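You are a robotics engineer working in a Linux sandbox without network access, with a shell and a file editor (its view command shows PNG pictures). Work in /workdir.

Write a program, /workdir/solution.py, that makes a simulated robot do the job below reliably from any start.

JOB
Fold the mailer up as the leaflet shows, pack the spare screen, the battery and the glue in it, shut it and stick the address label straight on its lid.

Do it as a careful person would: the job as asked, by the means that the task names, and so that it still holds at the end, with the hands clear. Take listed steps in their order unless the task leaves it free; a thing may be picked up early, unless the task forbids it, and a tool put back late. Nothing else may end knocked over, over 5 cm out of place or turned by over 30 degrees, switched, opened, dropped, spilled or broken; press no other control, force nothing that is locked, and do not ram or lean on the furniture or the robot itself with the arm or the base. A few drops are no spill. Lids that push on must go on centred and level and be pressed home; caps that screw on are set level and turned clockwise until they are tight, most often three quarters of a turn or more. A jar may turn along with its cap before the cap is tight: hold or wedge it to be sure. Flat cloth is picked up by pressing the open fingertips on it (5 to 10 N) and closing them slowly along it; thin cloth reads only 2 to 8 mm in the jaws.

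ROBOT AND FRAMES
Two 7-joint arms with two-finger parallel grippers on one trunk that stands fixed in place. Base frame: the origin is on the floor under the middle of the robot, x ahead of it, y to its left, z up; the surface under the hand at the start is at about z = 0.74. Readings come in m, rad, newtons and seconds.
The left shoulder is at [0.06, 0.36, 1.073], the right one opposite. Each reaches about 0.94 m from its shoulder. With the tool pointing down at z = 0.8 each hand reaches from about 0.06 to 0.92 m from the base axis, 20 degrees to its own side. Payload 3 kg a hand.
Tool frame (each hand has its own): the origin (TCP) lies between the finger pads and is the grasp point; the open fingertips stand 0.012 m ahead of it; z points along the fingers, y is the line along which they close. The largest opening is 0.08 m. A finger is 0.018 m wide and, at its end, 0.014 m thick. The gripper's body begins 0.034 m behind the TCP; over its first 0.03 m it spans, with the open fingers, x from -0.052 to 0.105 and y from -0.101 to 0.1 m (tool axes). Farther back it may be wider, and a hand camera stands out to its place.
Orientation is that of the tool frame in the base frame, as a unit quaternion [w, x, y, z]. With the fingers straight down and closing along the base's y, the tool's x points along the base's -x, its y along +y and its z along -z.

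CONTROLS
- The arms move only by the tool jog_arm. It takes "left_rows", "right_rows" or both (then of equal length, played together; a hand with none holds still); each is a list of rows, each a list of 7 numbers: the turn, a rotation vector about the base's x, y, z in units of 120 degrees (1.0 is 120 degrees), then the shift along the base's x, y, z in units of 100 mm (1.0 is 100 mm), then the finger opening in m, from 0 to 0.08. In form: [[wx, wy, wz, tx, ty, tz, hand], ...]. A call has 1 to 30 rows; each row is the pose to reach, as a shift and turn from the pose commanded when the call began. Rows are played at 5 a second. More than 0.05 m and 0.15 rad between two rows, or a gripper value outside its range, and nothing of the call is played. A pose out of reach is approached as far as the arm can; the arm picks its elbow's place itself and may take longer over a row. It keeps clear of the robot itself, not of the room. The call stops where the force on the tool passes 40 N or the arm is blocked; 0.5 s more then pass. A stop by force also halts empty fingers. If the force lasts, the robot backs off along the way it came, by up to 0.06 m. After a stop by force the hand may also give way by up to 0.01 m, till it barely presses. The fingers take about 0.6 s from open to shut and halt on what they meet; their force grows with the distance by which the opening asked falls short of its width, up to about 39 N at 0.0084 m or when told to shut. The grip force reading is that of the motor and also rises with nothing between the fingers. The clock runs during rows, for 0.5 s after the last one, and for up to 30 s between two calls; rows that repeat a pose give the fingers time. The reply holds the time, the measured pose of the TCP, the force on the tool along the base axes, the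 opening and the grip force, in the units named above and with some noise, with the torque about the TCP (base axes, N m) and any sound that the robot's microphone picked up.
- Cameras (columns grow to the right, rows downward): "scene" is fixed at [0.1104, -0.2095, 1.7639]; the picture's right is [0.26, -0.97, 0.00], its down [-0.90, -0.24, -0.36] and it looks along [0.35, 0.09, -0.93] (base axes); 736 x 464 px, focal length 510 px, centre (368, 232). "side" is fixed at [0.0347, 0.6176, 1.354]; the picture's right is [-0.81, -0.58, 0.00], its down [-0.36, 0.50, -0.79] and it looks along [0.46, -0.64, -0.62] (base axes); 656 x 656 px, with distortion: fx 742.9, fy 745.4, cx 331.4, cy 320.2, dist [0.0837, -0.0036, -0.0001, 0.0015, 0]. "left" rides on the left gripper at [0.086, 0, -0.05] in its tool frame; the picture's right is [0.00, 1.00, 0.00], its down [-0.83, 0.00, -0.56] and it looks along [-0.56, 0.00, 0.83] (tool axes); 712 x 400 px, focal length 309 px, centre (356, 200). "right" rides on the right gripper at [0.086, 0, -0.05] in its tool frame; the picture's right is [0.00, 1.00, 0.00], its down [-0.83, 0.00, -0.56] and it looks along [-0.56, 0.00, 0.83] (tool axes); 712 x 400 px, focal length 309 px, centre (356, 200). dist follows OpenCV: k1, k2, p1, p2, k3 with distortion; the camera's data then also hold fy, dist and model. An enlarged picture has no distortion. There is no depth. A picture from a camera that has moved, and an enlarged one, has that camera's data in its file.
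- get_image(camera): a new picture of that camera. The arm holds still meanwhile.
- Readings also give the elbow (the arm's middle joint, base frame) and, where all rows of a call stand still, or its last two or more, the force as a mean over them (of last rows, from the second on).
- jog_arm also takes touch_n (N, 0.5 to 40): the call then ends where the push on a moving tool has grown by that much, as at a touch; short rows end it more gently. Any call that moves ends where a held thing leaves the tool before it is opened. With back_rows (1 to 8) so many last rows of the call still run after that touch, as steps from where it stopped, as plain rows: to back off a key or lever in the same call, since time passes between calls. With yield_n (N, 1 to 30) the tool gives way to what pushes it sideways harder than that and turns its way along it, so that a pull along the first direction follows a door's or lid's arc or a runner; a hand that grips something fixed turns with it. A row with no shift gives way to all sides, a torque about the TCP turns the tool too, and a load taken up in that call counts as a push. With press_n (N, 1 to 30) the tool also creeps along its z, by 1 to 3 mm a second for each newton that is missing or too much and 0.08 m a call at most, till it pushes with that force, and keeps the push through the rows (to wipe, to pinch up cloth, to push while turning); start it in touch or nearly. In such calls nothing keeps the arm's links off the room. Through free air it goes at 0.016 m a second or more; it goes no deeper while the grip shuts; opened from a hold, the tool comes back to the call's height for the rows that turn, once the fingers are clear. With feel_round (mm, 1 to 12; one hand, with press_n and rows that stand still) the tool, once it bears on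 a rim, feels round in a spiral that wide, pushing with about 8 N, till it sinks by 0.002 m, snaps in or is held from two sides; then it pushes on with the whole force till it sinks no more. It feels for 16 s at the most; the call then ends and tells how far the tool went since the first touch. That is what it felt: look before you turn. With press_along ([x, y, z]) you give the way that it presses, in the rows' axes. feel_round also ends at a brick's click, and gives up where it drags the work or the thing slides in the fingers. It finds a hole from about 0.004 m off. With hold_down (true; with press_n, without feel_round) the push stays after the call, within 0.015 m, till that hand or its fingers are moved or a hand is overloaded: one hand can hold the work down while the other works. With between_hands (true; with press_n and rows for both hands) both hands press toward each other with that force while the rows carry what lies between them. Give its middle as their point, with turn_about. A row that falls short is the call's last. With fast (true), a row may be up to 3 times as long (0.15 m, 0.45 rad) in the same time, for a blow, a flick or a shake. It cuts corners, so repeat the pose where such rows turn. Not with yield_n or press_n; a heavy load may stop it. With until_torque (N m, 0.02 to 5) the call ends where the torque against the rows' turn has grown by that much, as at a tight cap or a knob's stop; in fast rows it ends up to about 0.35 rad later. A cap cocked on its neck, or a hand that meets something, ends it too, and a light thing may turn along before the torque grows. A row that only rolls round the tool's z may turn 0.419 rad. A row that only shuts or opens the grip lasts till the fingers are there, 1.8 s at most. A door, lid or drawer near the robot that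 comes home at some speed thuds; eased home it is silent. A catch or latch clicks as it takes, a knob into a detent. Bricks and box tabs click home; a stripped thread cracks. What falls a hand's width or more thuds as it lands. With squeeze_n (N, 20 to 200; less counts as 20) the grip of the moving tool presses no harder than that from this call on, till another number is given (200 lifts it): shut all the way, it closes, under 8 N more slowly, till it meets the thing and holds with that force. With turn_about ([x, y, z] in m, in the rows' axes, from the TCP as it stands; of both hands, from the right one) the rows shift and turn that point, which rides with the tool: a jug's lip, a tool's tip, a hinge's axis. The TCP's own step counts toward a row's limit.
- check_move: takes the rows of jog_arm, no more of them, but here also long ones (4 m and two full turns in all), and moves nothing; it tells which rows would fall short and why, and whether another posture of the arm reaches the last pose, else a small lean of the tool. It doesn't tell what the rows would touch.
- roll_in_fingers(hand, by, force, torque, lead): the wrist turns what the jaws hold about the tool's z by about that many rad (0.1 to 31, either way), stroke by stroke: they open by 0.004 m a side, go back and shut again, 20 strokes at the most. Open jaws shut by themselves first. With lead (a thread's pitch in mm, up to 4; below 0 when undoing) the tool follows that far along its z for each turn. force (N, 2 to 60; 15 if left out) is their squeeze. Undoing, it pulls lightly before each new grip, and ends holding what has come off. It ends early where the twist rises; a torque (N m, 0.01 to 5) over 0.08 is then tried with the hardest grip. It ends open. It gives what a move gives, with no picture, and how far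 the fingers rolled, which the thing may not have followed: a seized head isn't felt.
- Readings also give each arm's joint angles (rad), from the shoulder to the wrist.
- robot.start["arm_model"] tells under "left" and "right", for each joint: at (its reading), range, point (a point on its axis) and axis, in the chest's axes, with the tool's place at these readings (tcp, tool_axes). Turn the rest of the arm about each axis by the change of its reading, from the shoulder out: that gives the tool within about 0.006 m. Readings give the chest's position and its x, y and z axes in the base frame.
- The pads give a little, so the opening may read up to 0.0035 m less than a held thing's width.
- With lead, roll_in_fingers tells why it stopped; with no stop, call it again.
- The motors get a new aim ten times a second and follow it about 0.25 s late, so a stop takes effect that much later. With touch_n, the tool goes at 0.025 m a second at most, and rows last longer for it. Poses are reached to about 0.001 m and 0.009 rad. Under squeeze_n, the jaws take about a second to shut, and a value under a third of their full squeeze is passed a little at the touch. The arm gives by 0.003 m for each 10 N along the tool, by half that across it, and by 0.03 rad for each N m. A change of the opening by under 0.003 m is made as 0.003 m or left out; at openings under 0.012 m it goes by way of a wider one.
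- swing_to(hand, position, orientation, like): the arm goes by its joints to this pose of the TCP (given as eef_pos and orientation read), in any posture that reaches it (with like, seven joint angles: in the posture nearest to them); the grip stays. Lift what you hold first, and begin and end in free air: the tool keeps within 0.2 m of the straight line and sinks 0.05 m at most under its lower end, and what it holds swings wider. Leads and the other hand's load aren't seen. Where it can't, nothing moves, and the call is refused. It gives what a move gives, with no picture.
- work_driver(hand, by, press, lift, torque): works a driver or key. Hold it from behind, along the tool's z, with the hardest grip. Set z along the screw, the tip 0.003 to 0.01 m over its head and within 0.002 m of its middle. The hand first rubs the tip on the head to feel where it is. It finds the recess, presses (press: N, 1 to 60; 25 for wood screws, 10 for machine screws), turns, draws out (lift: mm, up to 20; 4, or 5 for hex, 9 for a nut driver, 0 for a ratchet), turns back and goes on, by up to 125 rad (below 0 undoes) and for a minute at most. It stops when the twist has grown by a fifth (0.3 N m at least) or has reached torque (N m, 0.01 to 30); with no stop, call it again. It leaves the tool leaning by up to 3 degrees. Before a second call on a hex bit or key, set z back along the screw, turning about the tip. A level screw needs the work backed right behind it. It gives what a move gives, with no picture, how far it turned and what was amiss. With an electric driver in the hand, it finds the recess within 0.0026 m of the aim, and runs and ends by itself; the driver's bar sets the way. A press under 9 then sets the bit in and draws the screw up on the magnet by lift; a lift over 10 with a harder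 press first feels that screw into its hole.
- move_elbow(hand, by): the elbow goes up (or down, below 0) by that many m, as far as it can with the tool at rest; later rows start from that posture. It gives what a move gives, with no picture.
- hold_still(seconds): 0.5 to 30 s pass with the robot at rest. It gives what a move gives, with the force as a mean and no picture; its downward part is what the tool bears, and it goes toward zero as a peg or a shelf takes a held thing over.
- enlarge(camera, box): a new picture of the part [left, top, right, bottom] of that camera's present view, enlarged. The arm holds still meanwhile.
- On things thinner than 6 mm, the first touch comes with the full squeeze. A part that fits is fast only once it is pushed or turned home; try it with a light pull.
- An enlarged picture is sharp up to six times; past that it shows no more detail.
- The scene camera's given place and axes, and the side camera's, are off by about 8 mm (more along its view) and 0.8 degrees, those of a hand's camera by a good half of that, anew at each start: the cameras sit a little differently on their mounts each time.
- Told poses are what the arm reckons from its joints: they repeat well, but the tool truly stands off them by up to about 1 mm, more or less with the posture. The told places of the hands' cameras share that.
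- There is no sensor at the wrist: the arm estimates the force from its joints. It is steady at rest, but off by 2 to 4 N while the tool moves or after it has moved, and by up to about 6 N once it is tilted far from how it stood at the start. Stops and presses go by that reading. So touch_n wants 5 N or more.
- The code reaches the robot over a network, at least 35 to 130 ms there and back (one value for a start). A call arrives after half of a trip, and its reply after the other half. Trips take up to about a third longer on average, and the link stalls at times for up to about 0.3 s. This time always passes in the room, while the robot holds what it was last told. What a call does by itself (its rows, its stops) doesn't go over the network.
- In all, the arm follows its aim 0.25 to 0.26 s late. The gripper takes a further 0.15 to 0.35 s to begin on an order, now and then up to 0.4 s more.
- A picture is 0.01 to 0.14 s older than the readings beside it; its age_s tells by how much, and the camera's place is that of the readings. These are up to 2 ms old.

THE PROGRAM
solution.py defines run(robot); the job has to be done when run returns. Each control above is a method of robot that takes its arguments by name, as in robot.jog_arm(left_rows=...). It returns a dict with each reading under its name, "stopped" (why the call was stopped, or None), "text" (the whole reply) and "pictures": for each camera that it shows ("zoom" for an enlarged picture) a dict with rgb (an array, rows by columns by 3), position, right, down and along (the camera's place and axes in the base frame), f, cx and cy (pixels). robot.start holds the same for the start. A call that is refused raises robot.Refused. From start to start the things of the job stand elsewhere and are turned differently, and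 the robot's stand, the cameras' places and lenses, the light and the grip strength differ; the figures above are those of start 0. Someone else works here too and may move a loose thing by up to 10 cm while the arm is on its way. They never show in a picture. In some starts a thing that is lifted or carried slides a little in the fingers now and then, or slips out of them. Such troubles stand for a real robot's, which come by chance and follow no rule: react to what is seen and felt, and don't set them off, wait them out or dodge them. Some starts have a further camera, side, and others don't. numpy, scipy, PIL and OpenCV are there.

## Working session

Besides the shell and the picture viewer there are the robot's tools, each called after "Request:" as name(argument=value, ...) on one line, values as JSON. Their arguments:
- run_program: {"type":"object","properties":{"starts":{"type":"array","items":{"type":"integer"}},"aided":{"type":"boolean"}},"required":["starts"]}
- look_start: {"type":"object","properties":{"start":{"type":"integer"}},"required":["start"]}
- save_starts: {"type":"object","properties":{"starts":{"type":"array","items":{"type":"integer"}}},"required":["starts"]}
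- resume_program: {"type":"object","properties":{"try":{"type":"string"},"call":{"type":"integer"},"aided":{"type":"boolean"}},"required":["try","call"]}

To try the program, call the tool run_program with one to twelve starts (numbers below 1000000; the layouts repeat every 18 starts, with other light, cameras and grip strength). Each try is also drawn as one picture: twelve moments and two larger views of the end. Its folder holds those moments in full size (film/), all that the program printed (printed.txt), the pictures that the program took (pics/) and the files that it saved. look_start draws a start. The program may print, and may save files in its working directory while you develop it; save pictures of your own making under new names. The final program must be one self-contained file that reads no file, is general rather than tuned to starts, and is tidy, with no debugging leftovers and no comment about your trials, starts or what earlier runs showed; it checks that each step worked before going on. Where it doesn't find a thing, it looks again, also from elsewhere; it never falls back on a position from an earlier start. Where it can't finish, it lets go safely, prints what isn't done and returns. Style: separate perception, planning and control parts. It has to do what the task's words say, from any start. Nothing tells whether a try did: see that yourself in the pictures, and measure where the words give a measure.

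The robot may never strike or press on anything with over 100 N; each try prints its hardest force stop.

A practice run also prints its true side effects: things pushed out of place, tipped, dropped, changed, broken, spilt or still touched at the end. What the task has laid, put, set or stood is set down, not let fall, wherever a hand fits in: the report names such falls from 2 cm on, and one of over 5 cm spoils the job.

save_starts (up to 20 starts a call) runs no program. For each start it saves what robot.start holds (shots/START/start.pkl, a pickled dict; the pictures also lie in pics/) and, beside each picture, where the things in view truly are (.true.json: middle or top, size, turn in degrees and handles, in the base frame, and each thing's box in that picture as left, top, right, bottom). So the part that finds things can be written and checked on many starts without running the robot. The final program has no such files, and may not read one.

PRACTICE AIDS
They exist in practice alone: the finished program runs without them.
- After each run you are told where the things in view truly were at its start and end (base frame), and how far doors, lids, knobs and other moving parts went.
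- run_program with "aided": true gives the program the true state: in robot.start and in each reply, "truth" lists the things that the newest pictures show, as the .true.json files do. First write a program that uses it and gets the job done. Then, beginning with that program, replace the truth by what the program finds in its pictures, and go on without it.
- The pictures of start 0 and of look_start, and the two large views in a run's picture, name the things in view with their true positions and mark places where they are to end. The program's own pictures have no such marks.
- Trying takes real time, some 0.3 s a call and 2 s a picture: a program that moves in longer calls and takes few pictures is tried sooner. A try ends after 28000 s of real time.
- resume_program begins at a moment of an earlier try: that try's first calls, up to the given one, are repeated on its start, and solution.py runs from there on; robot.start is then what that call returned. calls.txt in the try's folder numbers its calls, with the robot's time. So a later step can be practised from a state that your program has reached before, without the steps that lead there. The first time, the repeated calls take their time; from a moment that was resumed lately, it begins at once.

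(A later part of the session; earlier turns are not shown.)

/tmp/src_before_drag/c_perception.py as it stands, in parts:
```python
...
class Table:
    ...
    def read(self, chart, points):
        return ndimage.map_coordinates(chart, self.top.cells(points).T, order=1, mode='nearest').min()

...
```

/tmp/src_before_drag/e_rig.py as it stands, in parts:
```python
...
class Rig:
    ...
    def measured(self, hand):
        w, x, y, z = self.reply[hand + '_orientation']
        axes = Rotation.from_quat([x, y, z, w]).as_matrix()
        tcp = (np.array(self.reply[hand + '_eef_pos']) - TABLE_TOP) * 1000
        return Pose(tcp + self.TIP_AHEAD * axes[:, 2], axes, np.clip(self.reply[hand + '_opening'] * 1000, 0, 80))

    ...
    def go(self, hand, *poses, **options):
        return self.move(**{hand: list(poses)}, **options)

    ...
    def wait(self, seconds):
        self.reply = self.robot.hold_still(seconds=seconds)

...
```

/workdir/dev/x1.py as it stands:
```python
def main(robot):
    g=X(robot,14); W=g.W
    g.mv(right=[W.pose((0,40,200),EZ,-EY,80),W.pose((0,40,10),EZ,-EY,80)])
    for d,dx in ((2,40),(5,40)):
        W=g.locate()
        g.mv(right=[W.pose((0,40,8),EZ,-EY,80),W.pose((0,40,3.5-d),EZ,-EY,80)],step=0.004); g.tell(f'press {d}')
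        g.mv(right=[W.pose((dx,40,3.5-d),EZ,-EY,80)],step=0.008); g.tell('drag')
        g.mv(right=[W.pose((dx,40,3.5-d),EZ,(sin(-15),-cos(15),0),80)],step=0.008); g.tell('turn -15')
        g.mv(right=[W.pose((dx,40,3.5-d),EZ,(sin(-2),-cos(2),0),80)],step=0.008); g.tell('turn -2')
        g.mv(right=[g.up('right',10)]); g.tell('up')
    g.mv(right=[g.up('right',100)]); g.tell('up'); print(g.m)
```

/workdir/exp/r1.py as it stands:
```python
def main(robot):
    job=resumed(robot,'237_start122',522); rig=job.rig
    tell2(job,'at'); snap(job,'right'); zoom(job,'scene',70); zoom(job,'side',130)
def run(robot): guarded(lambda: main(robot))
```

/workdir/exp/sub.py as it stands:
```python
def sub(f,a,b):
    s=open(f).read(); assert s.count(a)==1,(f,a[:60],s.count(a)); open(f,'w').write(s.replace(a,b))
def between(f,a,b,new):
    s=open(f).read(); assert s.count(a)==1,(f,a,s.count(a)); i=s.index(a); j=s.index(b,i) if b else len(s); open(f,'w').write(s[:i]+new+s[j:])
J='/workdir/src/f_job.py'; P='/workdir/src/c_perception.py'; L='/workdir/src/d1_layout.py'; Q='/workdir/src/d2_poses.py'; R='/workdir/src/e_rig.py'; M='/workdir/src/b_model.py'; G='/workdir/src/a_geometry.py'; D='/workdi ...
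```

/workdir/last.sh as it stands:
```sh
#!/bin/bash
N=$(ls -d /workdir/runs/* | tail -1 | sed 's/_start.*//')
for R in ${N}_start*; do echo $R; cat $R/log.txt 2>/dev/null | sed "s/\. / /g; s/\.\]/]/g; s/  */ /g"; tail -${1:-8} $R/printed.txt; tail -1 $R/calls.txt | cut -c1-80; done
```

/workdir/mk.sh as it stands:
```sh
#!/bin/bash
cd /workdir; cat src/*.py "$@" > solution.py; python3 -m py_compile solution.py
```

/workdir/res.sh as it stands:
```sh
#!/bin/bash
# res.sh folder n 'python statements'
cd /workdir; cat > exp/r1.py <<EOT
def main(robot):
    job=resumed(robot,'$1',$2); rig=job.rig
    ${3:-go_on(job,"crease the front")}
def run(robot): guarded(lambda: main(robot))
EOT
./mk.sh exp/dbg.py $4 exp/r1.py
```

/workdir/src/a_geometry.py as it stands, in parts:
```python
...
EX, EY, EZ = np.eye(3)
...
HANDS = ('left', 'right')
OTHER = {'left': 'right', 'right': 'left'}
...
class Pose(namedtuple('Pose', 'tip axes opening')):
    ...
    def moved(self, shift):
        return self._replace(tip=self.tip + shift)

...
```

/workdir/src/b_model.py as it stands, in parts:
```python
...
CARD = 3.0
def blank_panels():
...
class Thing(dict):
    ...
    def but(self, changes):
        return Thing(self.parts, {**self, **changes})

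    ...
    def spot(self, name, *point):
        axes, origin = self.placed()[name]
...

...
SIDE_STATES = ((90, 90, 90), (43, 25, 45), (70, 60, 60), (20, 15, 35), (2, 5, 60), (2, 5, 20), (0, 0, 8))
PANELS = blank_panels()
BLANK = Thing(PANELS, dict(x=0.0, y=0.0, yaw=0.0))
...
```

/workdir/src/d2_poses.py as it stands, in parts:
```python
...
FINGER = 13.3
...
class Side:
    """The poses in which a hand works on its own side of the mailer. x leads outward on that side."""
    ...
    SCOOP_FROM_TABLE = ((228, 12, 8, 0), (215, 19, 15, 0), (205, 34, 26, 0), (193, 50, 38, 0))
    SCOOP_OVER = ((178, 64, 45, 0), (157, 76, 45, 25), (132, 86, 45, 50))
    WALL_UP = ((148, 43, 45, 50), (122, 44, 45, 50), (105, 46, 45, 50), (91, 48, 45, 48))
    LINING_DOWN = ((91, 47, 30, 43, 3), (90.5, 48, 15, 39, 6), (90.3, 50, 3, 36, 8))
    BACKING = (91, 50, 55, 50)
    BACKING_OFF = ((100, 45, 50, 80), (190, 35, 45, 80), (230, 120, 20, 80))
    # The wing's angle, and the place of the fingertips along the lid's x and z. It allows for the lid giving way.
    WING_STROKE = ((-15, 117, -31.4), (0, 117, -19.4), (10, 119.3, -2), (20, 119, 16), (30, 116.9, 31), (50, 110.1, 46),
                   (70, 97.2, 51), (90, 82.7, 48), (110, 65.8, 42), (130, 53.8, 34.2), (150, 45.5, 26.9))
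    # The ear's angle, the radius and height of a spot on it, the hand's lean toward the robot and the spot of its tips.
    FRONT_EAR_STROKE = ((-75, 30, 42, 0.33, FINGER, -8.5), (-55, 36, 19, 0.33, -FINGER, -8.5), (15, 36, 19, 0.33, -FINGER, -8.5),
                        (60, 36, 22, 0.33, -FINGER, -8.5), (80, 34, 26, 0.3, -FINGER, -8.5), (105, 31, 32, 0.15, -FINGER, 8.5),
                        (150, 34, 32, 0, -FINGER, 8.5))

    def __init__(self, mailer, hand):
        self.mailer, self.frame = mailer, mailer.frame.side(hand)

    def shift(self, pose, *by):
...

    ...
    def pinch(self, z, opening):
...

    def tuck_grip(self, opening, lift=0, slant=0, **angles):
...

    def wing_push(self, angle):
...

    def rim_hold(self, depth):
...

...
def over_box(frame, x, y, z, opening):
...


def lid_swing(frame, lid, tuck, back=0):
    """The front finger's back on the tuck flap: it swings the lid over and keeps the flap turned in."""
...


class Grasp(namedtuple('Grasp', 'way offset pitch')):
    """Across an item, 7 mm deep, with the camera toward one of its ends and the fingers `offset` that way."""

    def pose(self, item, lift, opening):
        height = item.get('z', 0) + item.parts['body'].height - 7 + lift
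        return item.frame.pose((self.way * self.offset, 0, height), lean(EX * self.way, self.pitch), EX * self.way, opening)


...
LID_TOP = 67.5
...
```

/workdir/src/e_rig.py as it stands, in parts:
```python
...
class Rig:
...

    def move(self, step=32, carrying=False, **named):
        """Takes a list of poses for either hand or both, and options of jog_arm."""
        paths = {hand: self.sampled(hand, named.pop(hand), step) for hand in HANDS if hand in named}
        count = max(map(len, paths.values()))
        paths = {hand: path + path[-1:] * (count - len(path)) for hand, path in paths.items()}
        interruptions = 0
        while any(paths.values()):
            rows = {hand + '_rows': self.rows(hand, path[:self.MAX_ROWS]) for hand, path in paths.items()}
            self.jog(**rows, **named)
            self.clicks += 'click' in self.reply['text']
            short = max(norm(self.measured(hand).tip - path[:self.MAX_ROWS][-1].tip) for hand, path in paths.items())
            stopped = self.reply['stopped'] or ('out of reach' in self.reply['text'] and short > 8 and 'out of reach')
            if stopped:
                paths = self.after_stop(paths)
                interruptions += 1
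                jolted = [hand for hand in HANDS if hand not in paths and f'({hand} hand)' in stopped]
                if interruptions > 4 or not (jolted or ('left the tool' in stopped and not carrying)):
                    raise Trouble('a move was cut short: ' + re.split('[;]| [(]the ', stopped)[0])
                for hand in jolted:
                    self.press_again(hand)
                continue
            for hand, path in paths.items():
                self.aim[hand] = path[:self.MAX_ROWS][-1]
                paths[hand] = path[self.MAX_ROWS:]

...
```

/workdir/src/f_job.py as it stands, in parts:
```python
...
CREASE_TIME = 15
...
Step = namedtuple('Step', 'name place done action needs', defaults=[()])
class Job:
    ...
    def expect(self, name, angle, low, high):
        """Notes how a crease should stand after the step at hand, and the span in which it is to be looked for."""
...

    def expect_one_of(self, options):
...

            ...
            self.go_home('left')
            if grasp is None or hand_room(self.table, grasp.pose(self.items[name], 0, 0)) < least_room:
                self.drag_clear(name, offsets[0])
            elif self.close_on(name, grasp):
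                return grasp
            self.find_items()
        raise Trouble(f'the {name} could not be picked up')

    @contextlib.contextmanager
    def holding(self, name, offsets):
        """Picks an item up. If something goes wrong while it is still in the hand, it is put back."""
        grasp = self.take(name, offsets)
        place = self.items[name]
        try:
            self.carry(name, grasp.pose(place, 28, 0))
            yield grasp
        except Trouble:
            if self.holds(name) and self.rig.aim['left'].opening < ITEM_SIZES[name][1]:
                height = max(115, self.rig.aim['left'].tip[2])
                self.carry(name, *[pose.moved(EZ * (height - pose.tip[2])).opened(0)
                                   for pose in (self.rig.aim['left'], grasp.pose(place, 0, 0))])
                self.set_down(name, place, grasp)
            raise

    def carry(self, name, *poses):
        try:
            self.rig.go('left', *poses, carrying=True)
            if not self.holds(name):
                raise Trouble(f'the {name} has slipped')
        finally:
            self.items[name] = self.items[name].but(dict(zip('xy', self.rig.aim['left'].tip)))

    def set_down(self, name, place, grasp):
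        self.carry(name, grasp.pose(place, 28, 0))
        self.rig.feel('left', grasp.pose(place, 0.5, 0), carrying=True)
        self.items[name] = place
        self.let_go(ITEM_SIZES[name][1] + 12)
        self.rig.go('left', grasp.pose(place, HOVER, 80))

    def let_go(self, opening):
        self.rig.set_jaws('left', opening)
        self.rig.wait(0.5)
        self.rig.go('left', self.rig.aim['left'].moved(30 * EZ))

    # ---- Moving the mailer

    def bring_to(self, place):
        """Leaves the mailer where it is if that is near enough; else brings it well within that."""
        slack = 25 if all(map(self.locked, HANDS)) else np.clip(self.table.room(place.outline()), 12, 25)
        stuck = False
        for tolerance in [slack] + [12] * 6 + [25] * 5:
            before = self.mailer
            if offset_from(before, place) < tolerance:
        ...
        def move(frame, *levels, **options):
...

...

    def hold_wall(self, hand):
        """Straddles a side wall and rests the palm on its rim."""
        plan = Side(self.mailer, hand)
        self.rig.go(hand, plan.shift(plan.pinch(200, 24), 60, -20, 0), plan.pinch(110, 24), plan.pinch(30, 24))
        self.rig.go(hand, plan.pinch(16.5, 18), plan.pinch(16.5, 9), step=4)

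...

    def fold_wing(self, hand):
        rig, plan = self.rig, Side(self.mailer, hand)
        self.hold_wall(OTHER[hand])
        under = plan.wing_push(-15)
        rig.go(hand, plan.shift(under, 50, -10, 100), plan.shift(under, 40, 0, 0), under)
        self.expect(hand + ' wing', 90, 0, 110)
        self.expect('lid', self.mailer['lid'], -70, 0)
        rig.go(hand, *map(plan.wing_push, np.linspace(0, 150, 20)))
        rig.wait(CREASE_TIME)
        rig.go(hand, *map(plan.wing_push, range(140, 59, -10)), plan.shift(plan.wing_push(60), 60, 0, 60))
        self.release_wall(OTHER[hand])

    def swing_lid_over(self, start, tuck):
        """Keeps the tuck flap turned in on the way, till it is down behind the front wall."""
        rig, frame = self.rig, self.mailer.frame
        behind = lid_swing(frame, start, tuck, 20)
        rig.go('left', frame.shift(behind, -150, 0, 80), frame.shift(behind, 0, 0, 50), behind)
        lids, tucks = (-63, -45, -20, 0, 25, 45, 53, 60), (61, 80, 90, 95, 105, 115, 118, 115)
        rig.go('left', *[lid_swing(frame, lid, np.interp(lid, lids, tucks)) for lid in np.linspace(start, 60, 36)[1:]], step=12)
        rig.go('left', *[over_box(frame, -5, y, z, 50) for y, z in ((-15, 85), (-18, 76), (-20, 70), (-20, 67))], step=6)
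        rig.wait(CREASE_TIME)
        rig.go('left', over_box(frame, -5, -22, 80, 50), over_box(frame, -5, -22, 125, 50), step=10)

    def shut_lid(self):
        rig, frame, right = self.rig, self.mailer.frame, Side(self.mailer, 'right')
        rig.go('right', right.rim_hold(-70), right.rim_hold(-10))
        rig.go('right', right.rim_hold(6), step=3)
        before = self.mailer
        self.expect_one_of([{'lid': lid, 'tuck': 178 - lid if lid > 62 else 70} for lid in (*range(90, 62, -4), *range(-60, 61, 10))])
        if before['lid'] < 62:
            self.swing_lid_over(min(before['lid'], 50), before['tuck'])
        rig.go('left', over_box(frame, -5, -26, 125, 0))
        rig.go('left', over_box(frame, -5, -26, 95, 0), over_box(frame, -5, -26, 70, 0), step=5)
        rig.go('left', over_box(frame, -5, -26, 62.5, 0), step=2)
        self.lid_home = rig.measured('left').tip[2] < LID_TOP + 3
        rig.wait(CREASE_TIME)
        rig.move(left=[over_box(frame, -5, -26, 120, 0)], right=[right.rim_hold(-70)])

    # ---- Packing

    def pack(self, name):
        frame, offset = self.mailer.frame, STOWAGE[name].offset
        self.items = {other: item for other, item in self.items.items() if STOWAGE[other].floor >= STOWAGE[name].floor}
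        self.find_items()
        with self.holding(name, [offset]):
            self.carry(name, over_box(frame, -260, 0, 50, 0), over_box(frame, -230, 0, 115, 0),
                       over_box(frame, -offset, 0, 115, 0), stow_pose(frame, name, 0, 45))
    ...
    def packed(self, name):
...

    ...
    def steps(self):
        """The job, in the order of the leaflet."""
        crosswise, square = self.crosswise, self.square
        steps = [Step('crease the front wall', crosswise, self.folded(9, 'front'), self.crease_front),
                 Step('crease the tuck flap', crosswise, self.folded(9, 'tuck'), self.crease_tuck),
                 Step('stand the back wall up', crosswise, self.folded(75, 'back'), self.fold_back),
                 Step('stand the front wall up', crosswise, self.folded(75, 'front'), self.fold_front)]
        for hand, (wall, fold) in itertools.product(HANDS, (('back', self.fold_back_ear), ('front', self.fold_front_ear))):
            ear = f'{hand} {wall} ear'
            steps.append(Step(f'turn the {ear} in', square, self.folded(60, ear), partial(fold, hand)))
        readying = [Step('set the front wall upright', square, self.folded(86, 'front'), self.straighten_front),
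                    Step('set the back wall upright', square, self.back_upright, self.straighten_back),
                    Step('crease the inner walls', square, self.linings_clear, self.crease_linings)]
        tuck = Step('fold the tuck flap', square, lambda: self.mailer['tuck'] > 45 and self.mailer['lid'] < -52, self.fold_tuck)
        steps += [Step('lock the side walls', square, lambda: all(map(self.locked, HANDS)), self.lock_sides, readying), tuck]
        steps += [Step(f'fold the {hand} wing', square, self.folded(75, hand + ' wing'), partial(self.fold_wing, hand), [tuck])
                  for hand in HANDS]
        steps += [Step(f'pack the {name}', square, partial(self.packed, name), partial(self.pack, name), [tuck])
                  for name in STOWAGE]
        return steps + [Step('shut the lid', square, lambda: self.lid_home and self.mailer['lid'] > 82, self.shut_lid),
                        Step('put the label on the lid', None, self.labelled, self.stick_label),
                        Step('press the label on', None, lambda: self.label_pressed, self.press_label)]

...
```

Request:
resume_program(try="237_start122", call=526, aided=true)

```text
start 122: the program ran to its end; ended at 1171 s after 14 calls; force stops 0; side effects: order mailer flap is still touched; order mailer right side is still touched; picture: runs/241_start122/film.png
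truly, at the start (base frame, m): mailer middle [0.449, 0.106, 0.741], turned -86.0 degrees; spare screen middle [0.583, 0.398, 0.748], turned -55.0 degrees; mailer inside top [0.453, 0.106, 0.743], turned -86.0 degrees; battery middle [0.48, 0.523, 0.748], turned -6.0 degrees; glue middle [0.7, 0.265, 0.749], turned -145.0 degrees; address label middle [0.588, -0.326, 0.815], turned -82.0 degrees; mailer right lid wing middle [0.616, 0.017, 0.741], turned to 0.0 degrees (shut 90.0, open 0.0); mailer tuck flap middle [0.686, 0.123, 0.741], turned to -0.0 degrees (shut 90.0, open 0.0); mailer right back ear middle [0.536, 0.005, 0.741], turned to 0.0 degrees (shut 90.0, open 0.0); mailer lid middle [0.61, 0.117, 0.741], turned to -0.0 degrees (shut 90.0, open 0.0); mailer back wall middle [0.53, 0.112, 0.741], turned to -0.0 degrees (shut 90.0, open 0.0); mailer left inner wall middle [0.435, 0.297, 0.741], turned to -0.0 degrees (shut 90.0, open 0.0); mailer right outer wall middle [0.457, -0.015, 0.741], turned to -0.0 degrees (shut 90.0, open 0.0); mailer right wall top middle [0.46, -0.051, 0.741], turned to -0.0 degrees (shut 90.0, open 0.0); mailer leaflet middle [0.918, 0.17, 0.873], turned -76.0 degrees; mailer right inner wall middle [0.463, -0.086, 0.741], turned to -0.0 degrees (shut 90.0, open 0.0)
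truly, at the end (base frame, m): mailer middle [0.48, 0.043, 0.741], turned -91.0 degrees; spare screen middle [0.481, 0.044, 0.751], turned -91.0 degrees; battery middle [0.482, 0.042, 0.767], turned -91.0 degrees; glue middle [0.482, 0.04, 0.784], turned -92.0 degrees; address label middle [0.588, -0.326, 0.815], turned -82.0 degrees; mailer right wall top middle [0.479, -0.041, 0.806], turned to 90.6 degrees (shut 90.0, open 0.0); mailer right lid wing middle [0.476, -0.034, 0.816], turned to 90.8 degrees (shut 90.0, open 0.0); mailer lid middle [0.491, 0.043, 0.835], turned to 53.4 degrees (shut 90.0, open 0.0); mailer tuck flap middle [0.449, 0.043, 0.834], turned to 118.5 degrees (shut 90.0, open 0.0); mailer right outer wall middle [0.479, -0.045, 0.774], turned to 90.4 degrees (shut 90.0, open 0.0); mailer right inner wall middle [0.479, -0.038, 0.775], turned to 88.8 degrees (shut 90.0, open 0.0); mailer right back ear middle [0.506, -0.042, 0.773], turned to 90.0 degrees (shut 90.0, open 0.0); mailer left lid wing middle [0.479, 0.12, 0.816], turned to 90.7 degrees (shut 90.0, open 0.0); mailer front wall middle [0.431, 0.044, 0.774], turned to 89.4 degrees (shut 90.0, open 0.0); mailer back wall middle [0.529, 0.042, 0.774], turned to 89.7 degrees (shut 90.0, open 0.0); mailer left wall top middle [0.482, 0.128, 0.806], turned to 91.5 degrees (shut 90.0, open 0.0)
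truly, parts that move: mailer right lid wing turns from 90 (shut) to 0 (open) degrees: 0 at the start, 0 to 90.8 on the way, 90.8 at the end; mailer tuck flap turns from 90 (shut) to 0 (open) degrees: -0 at the start, -0 to 118.5 on the way, 118.5 at the end; mailer right back ear turns from 90 (shut) to 0 (open) degrees: 0 at the start, 0 to 90 on the way, 90 at the end; mailer lid turns from 90 (shut) to 0 (open) degrees: -0 at the start, -62.5 to 53.4 on the way, 53.4 at the end; mailer back wall turns from 90 (shut) to 0 (open) degrees: -0 at the start, -0 to 90.2 on the way, 89.7 at the end; mailer left inner wall turns from 90 (shut) to 0 (open) degrees: -0 at the start, -0 to 87.8 on the way, 87.8 at the end; mailer right outer wall turns from 90 (shut) to 0 (open) degrees: -0 at the start, -0 to 90.4 on the way, 90.4 at the end; mailer right wall top turns from 90 (shut) to 0 (open) degrees: -0 at the start, -0 to 90.7 on the way, 90.6 at the end
```

```bash
cd /workdir; ./last.sh 3 | cut -c1-300; ls runs/$(ls runs | grep -E '^[0-9]' | tail -1)/pics | tail; ./res.sh 237_start122 522 "tell2(job,'at'); snap(job,'right'); zoom(job,'scene',70); zoom(job,'side',130)" exp/x1.py
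```

```text
/workdir/runs/241_start122
#523 at l[ -4 0 121]F[ 0 -1 3] r[87 1 67]F[ 2 -2 10] box[-3 -1 1]y0t0 Rtop=91 Rwing=91 T=109 LID=36 Row=90 Lwing=91 B=90 gap(59, 'l7/blade#523')
#529 38 l[ -5 -1 117]F[ 1 -3 3] r[87 1 67]F[ 1 -1 10] box[-3 -1 1]y0t0 Rtop=91 Rwing=91 T=112 LID=39 Row=90 Lwing=91 B=90 
#530 40 l[ -5 -1 114]F[ 0 -3 3] r[87 1 67]F[ 1 -2 10] box[-3 -1 1]y0t0 Rtop=91 Rwing=91 T=114 LID=41 Row=90 Lwing=91 B=90 
#531 42 l[ -5 -3 110]F[-1 -3 3] r[87 1 67]F[ 1 -2 10] box[-3 -1 1]y0t0 Rtop=91 Rwing=91 T=114 LID=44 Row=90 Lwing=91 B=90 
#532 44 l[ -5 -4 107]F[ 0 -3 4] r[86 1 67]F[ 1 -2 10] box[-3 -1 1]y0t0 Rtop=91 Rwing=91 T=116 LID=45 Row=90 Lwing=91 B=90 
#533 46 l[ -5 -5 105]F[-1 -4 4] r[86 1 67]F[ 1 -2 10] box[-3 -1 1]y0t0 Rtop=91 Rwing=91 T=116 LID=48 Row=90 Lwing=91 B=90 
#534 48 l[ -5 -5 102]F[ 1 -3 4] r[86 1 67]F[ 1 -1 10] box[-3 -1 1]y0t0 Rtop=91 Rwing=91 T=117 LID=50 Row=90 Lwing=91 B=90 
#535 50 l[-5 -6 99]F[-0 -2 4] r[86 1 67]F[ 1 -2 10] box[-3 -1 1]y0t0 Rtop=91 Rwing=91 T=118 LID=51 Row=90 Lwing=91 B=90 
#536 52 l[-5 -7 96]F[-1 -3 4] r[86 1 67]F[ 1 -2 10] box[-3 -1 1]y0t0 Rtop=91 Rwing=91 T=118 LID=53 Row=90 Lwing=91 B=90 
540 1171.0 s jog_arm
588_right.json
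588_right.png
589_scene.json
589_scene.png
590_zoom.json
590_zoom.png
591_side.json
591_side.png
592_zoom.json
592_zoom.png
```

Request:
resume_program(try="237_start122", call=527, aided=true)

```text
start 122: the program ran to its end; ended at 1166 s after 6 calls; force stops 1, the hardest at 40 N; side effects: order mailer flap is still touched; order mailer right side is still touched; picture: runs/242_start122/film.png
truly, at the start (base frame, m): mailer middle [0.449, 0.106, 0.741], turned -86.0 degrees; spare screen middle [0.583, 0.398, 0.748], turned -55.0 degrees; mailer inside top [0.453, 0.106, 0.743], turned -86.0 degrees; battery middle [0.48, 0.523, 0.748], turned -6.0 degrees; glue middle [0.7, 0.265, 0.749], turned -145.0 degrees; address label middle [0.588, -0.326, 0.815], turned -82.0 degrees; mailer right lid wing middle [0.616, 0.017, 0.741], turned to 0.0 degrees (shut 90.0, open 0.0); mailer tuck flap middle [0.686, 0.123, 0.741], turned to -0.0 degrees (shut 90.0, open 0.0); mailer right back ear middle [0.536, 0.005, 0.741], turned to 0.0 degrees (shut 90.0, open 0.0); mailer lid middle [0.61, 0.117, 0.741], turned to -0.0 degrees (shut 90.0, open 0.0); mailer back wall middle [0.53, 0.112, 0.741], turned to -0.0 degrees (shut 90.0, open 0.0); mailer left inner wall middle [0.435, 0.297, 0.741], turned to -0.0 degrees (shut 90.0, open 0.0); mailer right outer wall middle [0.457, -0.015, 0.741], turned to -0.0 degrees (shut 90.0, open 0.0); mailer right wall top middle [0.46, -0.051, 0.741], turned to -0.0 degrees (shut 90.0, open 0.0); mailer leaflet middle [0.918, 0.17, 0.873], turned -76.0 degrees; mailer right inner wall middle [0.463, -0.086, 0.741], turned to -0.0 degrees (shut 90.0, open 0.0)
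truly, at the end (base frame, m): mailer middle [0.489, 0.043, 0.741], turned -92.0 degrees; spare screen middle [0.489, 0.043, 0.751], turned -91.0 degrees; battery middle [0.49, 0.042, 0.767], turned -92.0 degrees; glue middle [0.49, 0.04, 0.784], turned -92.0 degrees; address label middle [0.588, -0.326, 0.815], turned -82.0 degrees; mailer right wall top middle [0.486, -0.042, 0.807], turned to 90.3 degrees (shut 90.0, open 0.0); mailer right lid wing middle [0.485, -0.034, 0.823], turned to 90.7 degrees (shut 90.0, open 0.0); mailer tuck flap middle [0.453, 0.044, 0.851], turned to 95.6 degrees (shut 90.0, open 0.0); mailer lid middle [0.504, 0.042, 0.84], turned to 44.7 degrees (shut 90.0, open 0.0); mailer right outer wall middle [0.486, -0.046, 0.774], turned to 89.6 degrees (shut 90.0, open 0.0); mailer right inner wall middle [0.486, -0.038, 0.775], turned to 89.1 degrees (shut 90.0, open 0.0); mailer right back ear middle [0.514, -0.043, 0.772], turned to 89.4 degrees (shut 90.0, open 0.0); mailer left lid wing middle [0.49, 0.12, 0.823], turned to 90.7 degrees (shut 90.0, open 0.0); mailer front wall middle [0.439, 0.044, 0.774], turned to 89.4 degrees (shut 90.0, open 0.0); mailer left wall top middle [0.491, 0.128, 0.806], turned to 91.5 degrees (shut 90.0, open 0.0); mailer back wall middle [0.538, 0.041, 0.774], turned to 90.0 degrees (shut 90.0, open 0.0)
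truly, parts that move: mailer right lid wing turns from 90 (shut) to 0 (open) degrees: 0 at the start, 0 to 90.8 on the way, 90.7 at the end; mailer tuck flap turns from 90 (shut) to 0 (open) degrees: -0 at the start, -0 to 109.1 on the way, 95.6 at the end; mailer right back ear turns from 90 (shut) to 0 (open) degrees: 0 at the start, 0 to 90 on the way, 89.4 at the end; mailer lid turns from 90 (shut) to 0 (open) degrees: -0 at the start, -62.5 to 44.9 on the way, 44.7 at the end; mailer back wall turns from 90 (shut) to 0 (open) degrees: -0 at the start, -0 to 90.2 on the way, 90 at the end; mailer left inner wall turns from 90 (shut) to 0 (open) degrees: -0 at the start, -0 to 87.8 on the way, 87.8 at the end; mailer right outer wall turns from 90 (shut) to 0 (open) degrees: -0 at the start, -0 to 90.4 on the way, 89.6 at the end; mailer right wall top turns from 90 (shut) to 0 (open) degrees: -0 at the start, -0 to 90.7 on the way, 90.3 at the end
```

```bash
cd /workdir; ./last.sh 3 | cut -c1-300; ls runs/$(ls runs | grep -E '^[0-9]' | tail -1)/pics | tail
```

```text
/workdir/runs/242_start122
#523 at l[ -5 -4 113]F[-1 -2 1] r[87 1 68]F[-3 -1 3] box[-3 8 1]y-1t0 Rtop=90 Rwing=91 T=96 LID=45 Row=90 Lwing=91 B=90 
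533 1165.7 s enlarge
590_right.json
590_right.png
591_scene.json
591_scene.png
592_zoom.json
592_zoom.png
593_side.json
593_side.png
594_zoom.json
594_zoom.png
```

```bash
cd /workdir; python3 - <<'EOT'
exec(open('/workdir/exp/sub.py').read())
sub(R,'''    def move(self, step=32, carrying=False, **named):
        """Takes a list of poses for either hand or both, and options of jog_arm."""''',
'''    def move(self, step=32, carrying=False, exact=False, **named):
        """Takes a list of poses for either hand or both, and options of jog_arm.

        It goes on when something slips from a hand, unless that is carrying, and after a jolt to an idle hand,
        unless the move has to be exact.
        """''')
sub(R,"jolted = [hand for hand in HANDS if hand not in paths and f'({hand} hand)' in stopped]",
      "jolted = [hand for hand in HANDS if hand not in paths and f'({hand} hand)' in stopped and not exact]")
sub(Q,"(130, 53.8, 34.2), (150, 45.5, 26.9))","(130, 53.8, 34.2), (150, 43.8, 24.6))")
sub(Q,'''class Grasp(''','''def lid_lift(frame, lid, tuck):
    """The rear finger's back against the edge of the tuck flap."""
    edge = BLANK.but({'back': 90, 'lid': lid, 'tuck': tuck}).spot('tuck', 0, 267.5, CARD)
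    return over_box(frame, -5, edge[1] - 25 - FINGER, edge[2] - 22, 50)


class Grasp(''')
between(J,"    def hold_wall(self, hand):","    def fold_wing(",'''    @contextlib.contextmanager
    def wall_held(self, hand):
        """Straddles a side wall and rests the palm on its rim."""
        rig, plan = self.rig, Side(self.mailer, hand)
        rig.go(hand, plan.shift(plan.pinch(200, 24), 60, -20, 0), plan.pinch(110, 24), plan.pinch(30, 24))
        rig.go(hand, plan.pinch(16.5, 18), plan.pinch(16.5, 9), step=4)
        yield
        rig.go(hand, plan.pinch(16.5, 24), plan.pinch(30, 24), plan.pinch(120, 24))

    @contextlib.contextmanager
    def rim_held(self, hand):
        """Rests the fingertips on a rim from outside, clear of a folded wing and of what is packed."""
        rig, plan = self.rig, Side(self.mailer, hand)
        rig.go(hand, plan.rim_hold(-70), plan.rim_hold(-10))
        rig.go(hand, plan.rim_hold(6), step=3)
        yield
        rig.go(hand, plan.rim_hold(-70))

    def fold_tuck(self):
        """Bends the lid back out of the way, and the tuck flap forward against it."""
        rig, plan = self.rig, Side(self.mailer, 'left')
        lid, tuck = self.mailer['lid'], self.mailer['tuck']

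        def grip(angle, opening, lift=0):
            return plan.tuck_grip(opening, lift, 38, back=90, lid=angle, tuck=max(tuck, -angle))

        with self.rim_held('right') if self.mailer['right wing'] > 60 else self.wall_held('right'):
            rig.go('left', grip(lid, 60, 70), grip(lid, 60))
            rig.go('left', grip(lid, 0), squeeze_n=200)
            self.expect_one_of([{'lid': -angle, 'tuck': max(angle - 3, tuck)} for angle in (64, *range(0, 81, 5))])
            rig.go('left', *[grip(angle, 0) for angle in np.linspace(lid, -105, 25)])
            rig.wait(CREASE_TIME)
            rig.go('left', *[grip(angle, 0) for angle in range(-100, -64, 5)])
            rig.go('left', grip(-65, 60))
            rig.go('left', grip(-65, 60, 70))

''')
between(J,"    def fold_wing(","    # ---- Packing",'''    def fold_wing(self, hand):
        rig, plan = self.rig, Side(self.mailer, hand)
        under = plan.wing_push(-15)
        with self.wall_held(OTHER[hand]):
            rig.go(hand, plan.shift(under, 50, -10, 100), plan.shift(under, 40, 0, 0), under)
            self.expect(hand + ' wing', 90, 0, 110)
            self.expect('lid', self.mailer['lid'], -70, 0)
            rig.go(hand, *map(plan.wing_push, np.linspace(0, 150, 20)))
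            rig.wait(CREASE_TIME)
            rig.go(hand, *map(plan.wing_push, range(140, 59, -10)), plan.shift(plan.wing_push(60), 60, 0, 60))

    def swing_lid_over(self, start, tuck):
        """Keeps the tuck flap turned in on the way, till it is down behind the front wall."""
        rig, frame = self.rig, self.mailer.frame
        behind = lid_swing(frame, start, tuck, 20)
        rig.go('left', frame.shift(behind, -150, 0, 80), frame.shift(behind, 0, 0, 50), behind)
        lids, tucks = (-63, -45, -20, 0, 25, 45, 53, 60), (61, 80, 90, 95, 105, 115, 118, 115)
        rig.go('left', *[lid_swing(frame, lid, np.interp(lid, lids, tucks)) for lid in np.linspace(start, 60, 36)[1:]],
               *[over_box(frame, -5, y, z, 50) for y, z in ((-15, 85), (-18, 76), (-20, 70), (-20, 67))], step=5, exact=True)
        rig.wait(CREASE_TIME)
        rig.go('left', over_box(frame, -5, -22, 80, 50), over_box(frame, -5, -22, 125, 50), step=10)

    def shut_lid(self):
        rig, frame, before = self.rig, self.mailer.frame, self.mailer
        with self.rim_held('right'):
            self.expect_one_of([{'lid': lid, 'tuck': 178 - lid} for lid in range(90, 62, -4)] + LID_AJAR)
            if before['lid'] < 62:
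                self.swing_lid_over(min(before['lid'], 50), before['tuck'])
            rig.go('left', over_box(frame, -5, -26, 125, 0))
            rig.go('left', over_box(frame, -5, -26, 95, 0), over_box(frame, -5, -26, 70, 0), step=5)
            rig.go('left', over_box(frame, -5, -26, 62.5, 0), step=2)
            self.lid_home = rig.measured('left').tip[2] < LID_TOP + 3
            rig.wait(CREASE_TIME)
            rig.go('left', over_box(frame, -5, -26, 120, 0))

    def tuck_ready(self):
        """Whether the tuck flap is inside the mailer, or bent enough to go in."""
        return self.mailer['tuck'] > (45 if self.mailer['lid'] < 62 else 160 - self.mailer['lid'])

    def raise_lid(self):
        """A tuck flap that has missed its way in is pressed flat. The lid has to go up again before that can be mended."""
        rig, before = self.rig, self.mailer
        way = [lid_lift(before.frame, lid, min(before['tuck'], 20)) for lid in np.linspace(before['lid'], -55, 25)]
        ahead = before.frame.shift(way[0], 0, -25, 0)
        with self.rim_held('right'):
            rig.go('left', ahead.moved(90 * EZ), ahead)
            self.expect_one_of(LID_AJAR)
            rig.go('left', *way, step=8)
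            rig.wait(CREASE_TIME)
            rig.go('left', *way[:12:-1], way[13].moved(50 * EZ))

''')
sub(M,"PANELS = blank_panels()","LID_AJAR = [{'lid': lid, 'tuck': tuck} for lid in range(-60, 71, 10) for tuck in (0, 20, 45, 70, 95)]\nPANELS = blank_panels()")
sub(J,"""        return steps + [Step('shut the lid', square, lambda: self.lid_home and self.mailer['lid'] > 82, self.shut_lid),""",
"""        raising = Step('raise the lid', None, lambda: self.mailer['lid'] < 15, self.raise_lid)
        mending = Step('fold the tuck flap anew', square, self.tuck_ready, self.fold_tuck, [raising])
        return steps + [Step('shut the lid', None, lambda: self.lid_home and self.mailer['lid'] > 82, self.shut_lid, [mending]),""")
EOT
./res.sh 237_start122 547 "job.unsure=[LID_AJAR]; go_on(job,'shut the lid')"
```

```text
(no output)
```

Request:
resume_program(try="237_start122", call=547, aided=true)

```text
start 122: the program ran to its end; ended at 1600 s after 172 calls; force stops 1, the hardest at 40 N; side effects: none; picture: runs/243_start122/film.png
truly, at the start (base frame, m): mailer middle [0.449, 0.106, 0.741], turned -86.0 degrees; spare screen middle [0.583, 0.398, 0.748], turned -55.0 degrees; mailer inside top [0.453, 0.106, 0.743], turned -86.0 degrees; battery middle [0.48, 0.523, 0.748], turned -6.0 degrees; glue middle [0.7, 0.265, 0.749], turned -145.0 degrees; address label middle [0.588, -0.326, 0.815], turned -82.0 degrees; mailer right lid wing middle [0.616, 0.017, 0.741], turned to 0.0 degrees (shut 90.0, open 0.0); mailer tuck flap middle [0.686, 0.123, 0.741], turned to -0.0 degrees (shut 90.0, open 0.0); mailer right back ear middle [0.536, 0.005, 0.741], turned to 0.0 degrees (shut 90.0, open 0.0); mailer lid middle [0.61, 0.117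, 0.741], turned to -0.0 degrees (shut 90.0, open 0.0); mailer back wall middle [0.53, 0.112, 0.741], turned to -0.0 degrees (shut 90.0, open 0.0); mailer left inner wall middle [0.435, 0.297, 0.741], turned to -0.0 degrees (shut 90.0, open 0.0); mailer right outer wall middle [0.457, -0.015, 0.741], turned to -0.0 degrees (shut 90.0, open 0.0); mailer right wall top middle [0.46, -0.051, 0.741], turned to -0.0 degrees (shut 90.0, open 0.0); mailer leaflet middle [0.918, 0.17, 0.873], turned -76.0 degrees; mailer right inner wall middle [0.463, -0.086, 0.741], turned to -0.0 degrees (shut 90.0, open 0.0)
truly, at the end (base frame, m): address label middle [0.472, 0.044, 0.806], turned -91.0 degrees; mailer left wall top middle [0.475, 0.13, 0.807], turned to 88.5 degrees (shut 90.0, open 0.0); mailer left lid wing middle [0.477, 0.121, 0.781], turned to 90.8 degrees (shut 90.0, open 0.0); mailer left outer wall middle [0.475, 0.133, 0.774], turned to 89.6 degrees (shut 90.0, open 0.0); mailer left inner wall middle [0.475, 0.126, 0.775], turned to 90.8 degrees (shut 90.0, open 0.0); mailer lid middle [0.474, 0.045, 0.804], turned to 91.5 degrees (shut 90.0, open 0.0); label feeder middle [0.628, -0.32, 0.777], turned -82.0 degrees; mailer right wall top middle [0.472, -0.041, 0.807], turned to 88.4 degrees (shut 90.0, open 0.0); mailer front wall middle [0.424, 0.046, 0.774], turned to 89.2 degrees (shut 90.0, open 0.0); mailer tuck flap middle [0.427, 0.045, 0.773], turned to 88.1 degrees (shut 90.0, open 0.0); mailer right outer wall middle [0.472, -0.044, 0.774], turned to 89.6 degrees (shut 90.0, open 0.0); mailer right lid wing middle [0.474, -0.032, 0.781], turned to 90.5 degrees (shut 90.0, open 0.0); mailer right inner wall middle [0.472, -0.037, 0.775], turned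 to 90.9 degrees (shut 90.0, open 0.0); mailer back wall middle [0.522, 0.044, 0.774], turned to 91.2 degrees (shut 90.0, open 0.0)
truly, parts that move: mailer right lid wing turns from 90 (shut) to 0 (open) degrees: 0 at the start, 0 to 90.8 on the way, 90.5 at the end; mailer tuck flap turns from 90 (shut) to 0 (open) degrees: -0 at the start, -0 to 106.7 on the way, 88.1 at the end; mailer right back ear turns from 90 (shut) to 0 (open) degrees: 0 at the start, 0 to 89.4 on the way, 89.4 at the end; mailer lid turns from 90 (shut) to 0 (open) degrees: -0 at the start, -102.4 to 91.5 on the way, 91.5 at the end; mailer back wall turns from 90 (shut) to 0 (open) degrees: -0 at the start, -0 to 91.2 on the way, 91.2 at the end; mailer left inner wall turns from 90 (shut) to 0 (open) degrees: -0 at the start, -0 to 90.8 on the way, 90.8 at the end; mailer right outer wall turns from 90 (shut) to 0 (open) degrees: -0 at the start, -0 to 90.4 on the way, 89.6 at the end; mailer right wall top turns from 90 (shut) to 0 (open) degrees: -0 at the start, -0 to 90.3 on the way, 88.4 at the end
```

```bash
cd /workdir; ./last.sh 3 | cut -c1-260
```

```text
/workdir/runs/243_start122
#558 look 494,45,-94 s0.92 err 2,-0,0 LID=52(51) T=19(23) Rwing=97(91) |F5
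#558 raise_lid
#576 look 495,46,-94 s0.74 err 2,-1,-0 LID=-14(-13) T=18(18) Rwing=96(91) |F14
#576 carry_by_tuck
#592 look 491,41,-90 s0.70 err 2,0,-0 LID=-11(0) Rwing=96(91) |F6
#592 carry_by_tuck
#608 look 470,40,-90 s0.77 err 1,-1,-0 Rwing=97(91) |F5
#608 fold_tuck
#628 look 471,43,-91 s0.77 err 2,0,-1 LID=-65(-63) T=54(53) Rwing=96(91) |F17 in 0.14,0.11,0.72
#628 shut_lid
#652 look 474,46,-91 s0.94 err 2,0,-0 LID=88(92) T=88(88) Rwing=96(91) |F15
#652 stick_label
#652 peel_label
laid [-4 3] 0.4
laid [0 0] 0.3
#700 look 474,46,-91 s0.73 err 2,-0,-0 Rwing=96(90) |F14
laid [ 1 -1] 0.7
#700 press_label
#719 look 475,44,-91 s0.73 err 2,-1,-0 Rwing=96(90) |F6
ALL DONE
719 1599.7 s jog_arm
```

```bash
cd /workdir; python3 - <<'EOT'
exec(open('/workdir/exp/sub.py').read())
sub(J,"np.linspace(before['lid'], -55, 25)","np.linspace(before['lid'], -45, 25)")
sub(J,"Step('fold the tuck flap anew', square,","Step('fold the tuck flap anew', None,")
EOT
./mk.sh exp/dbg.py
```

```text
(no output)
```

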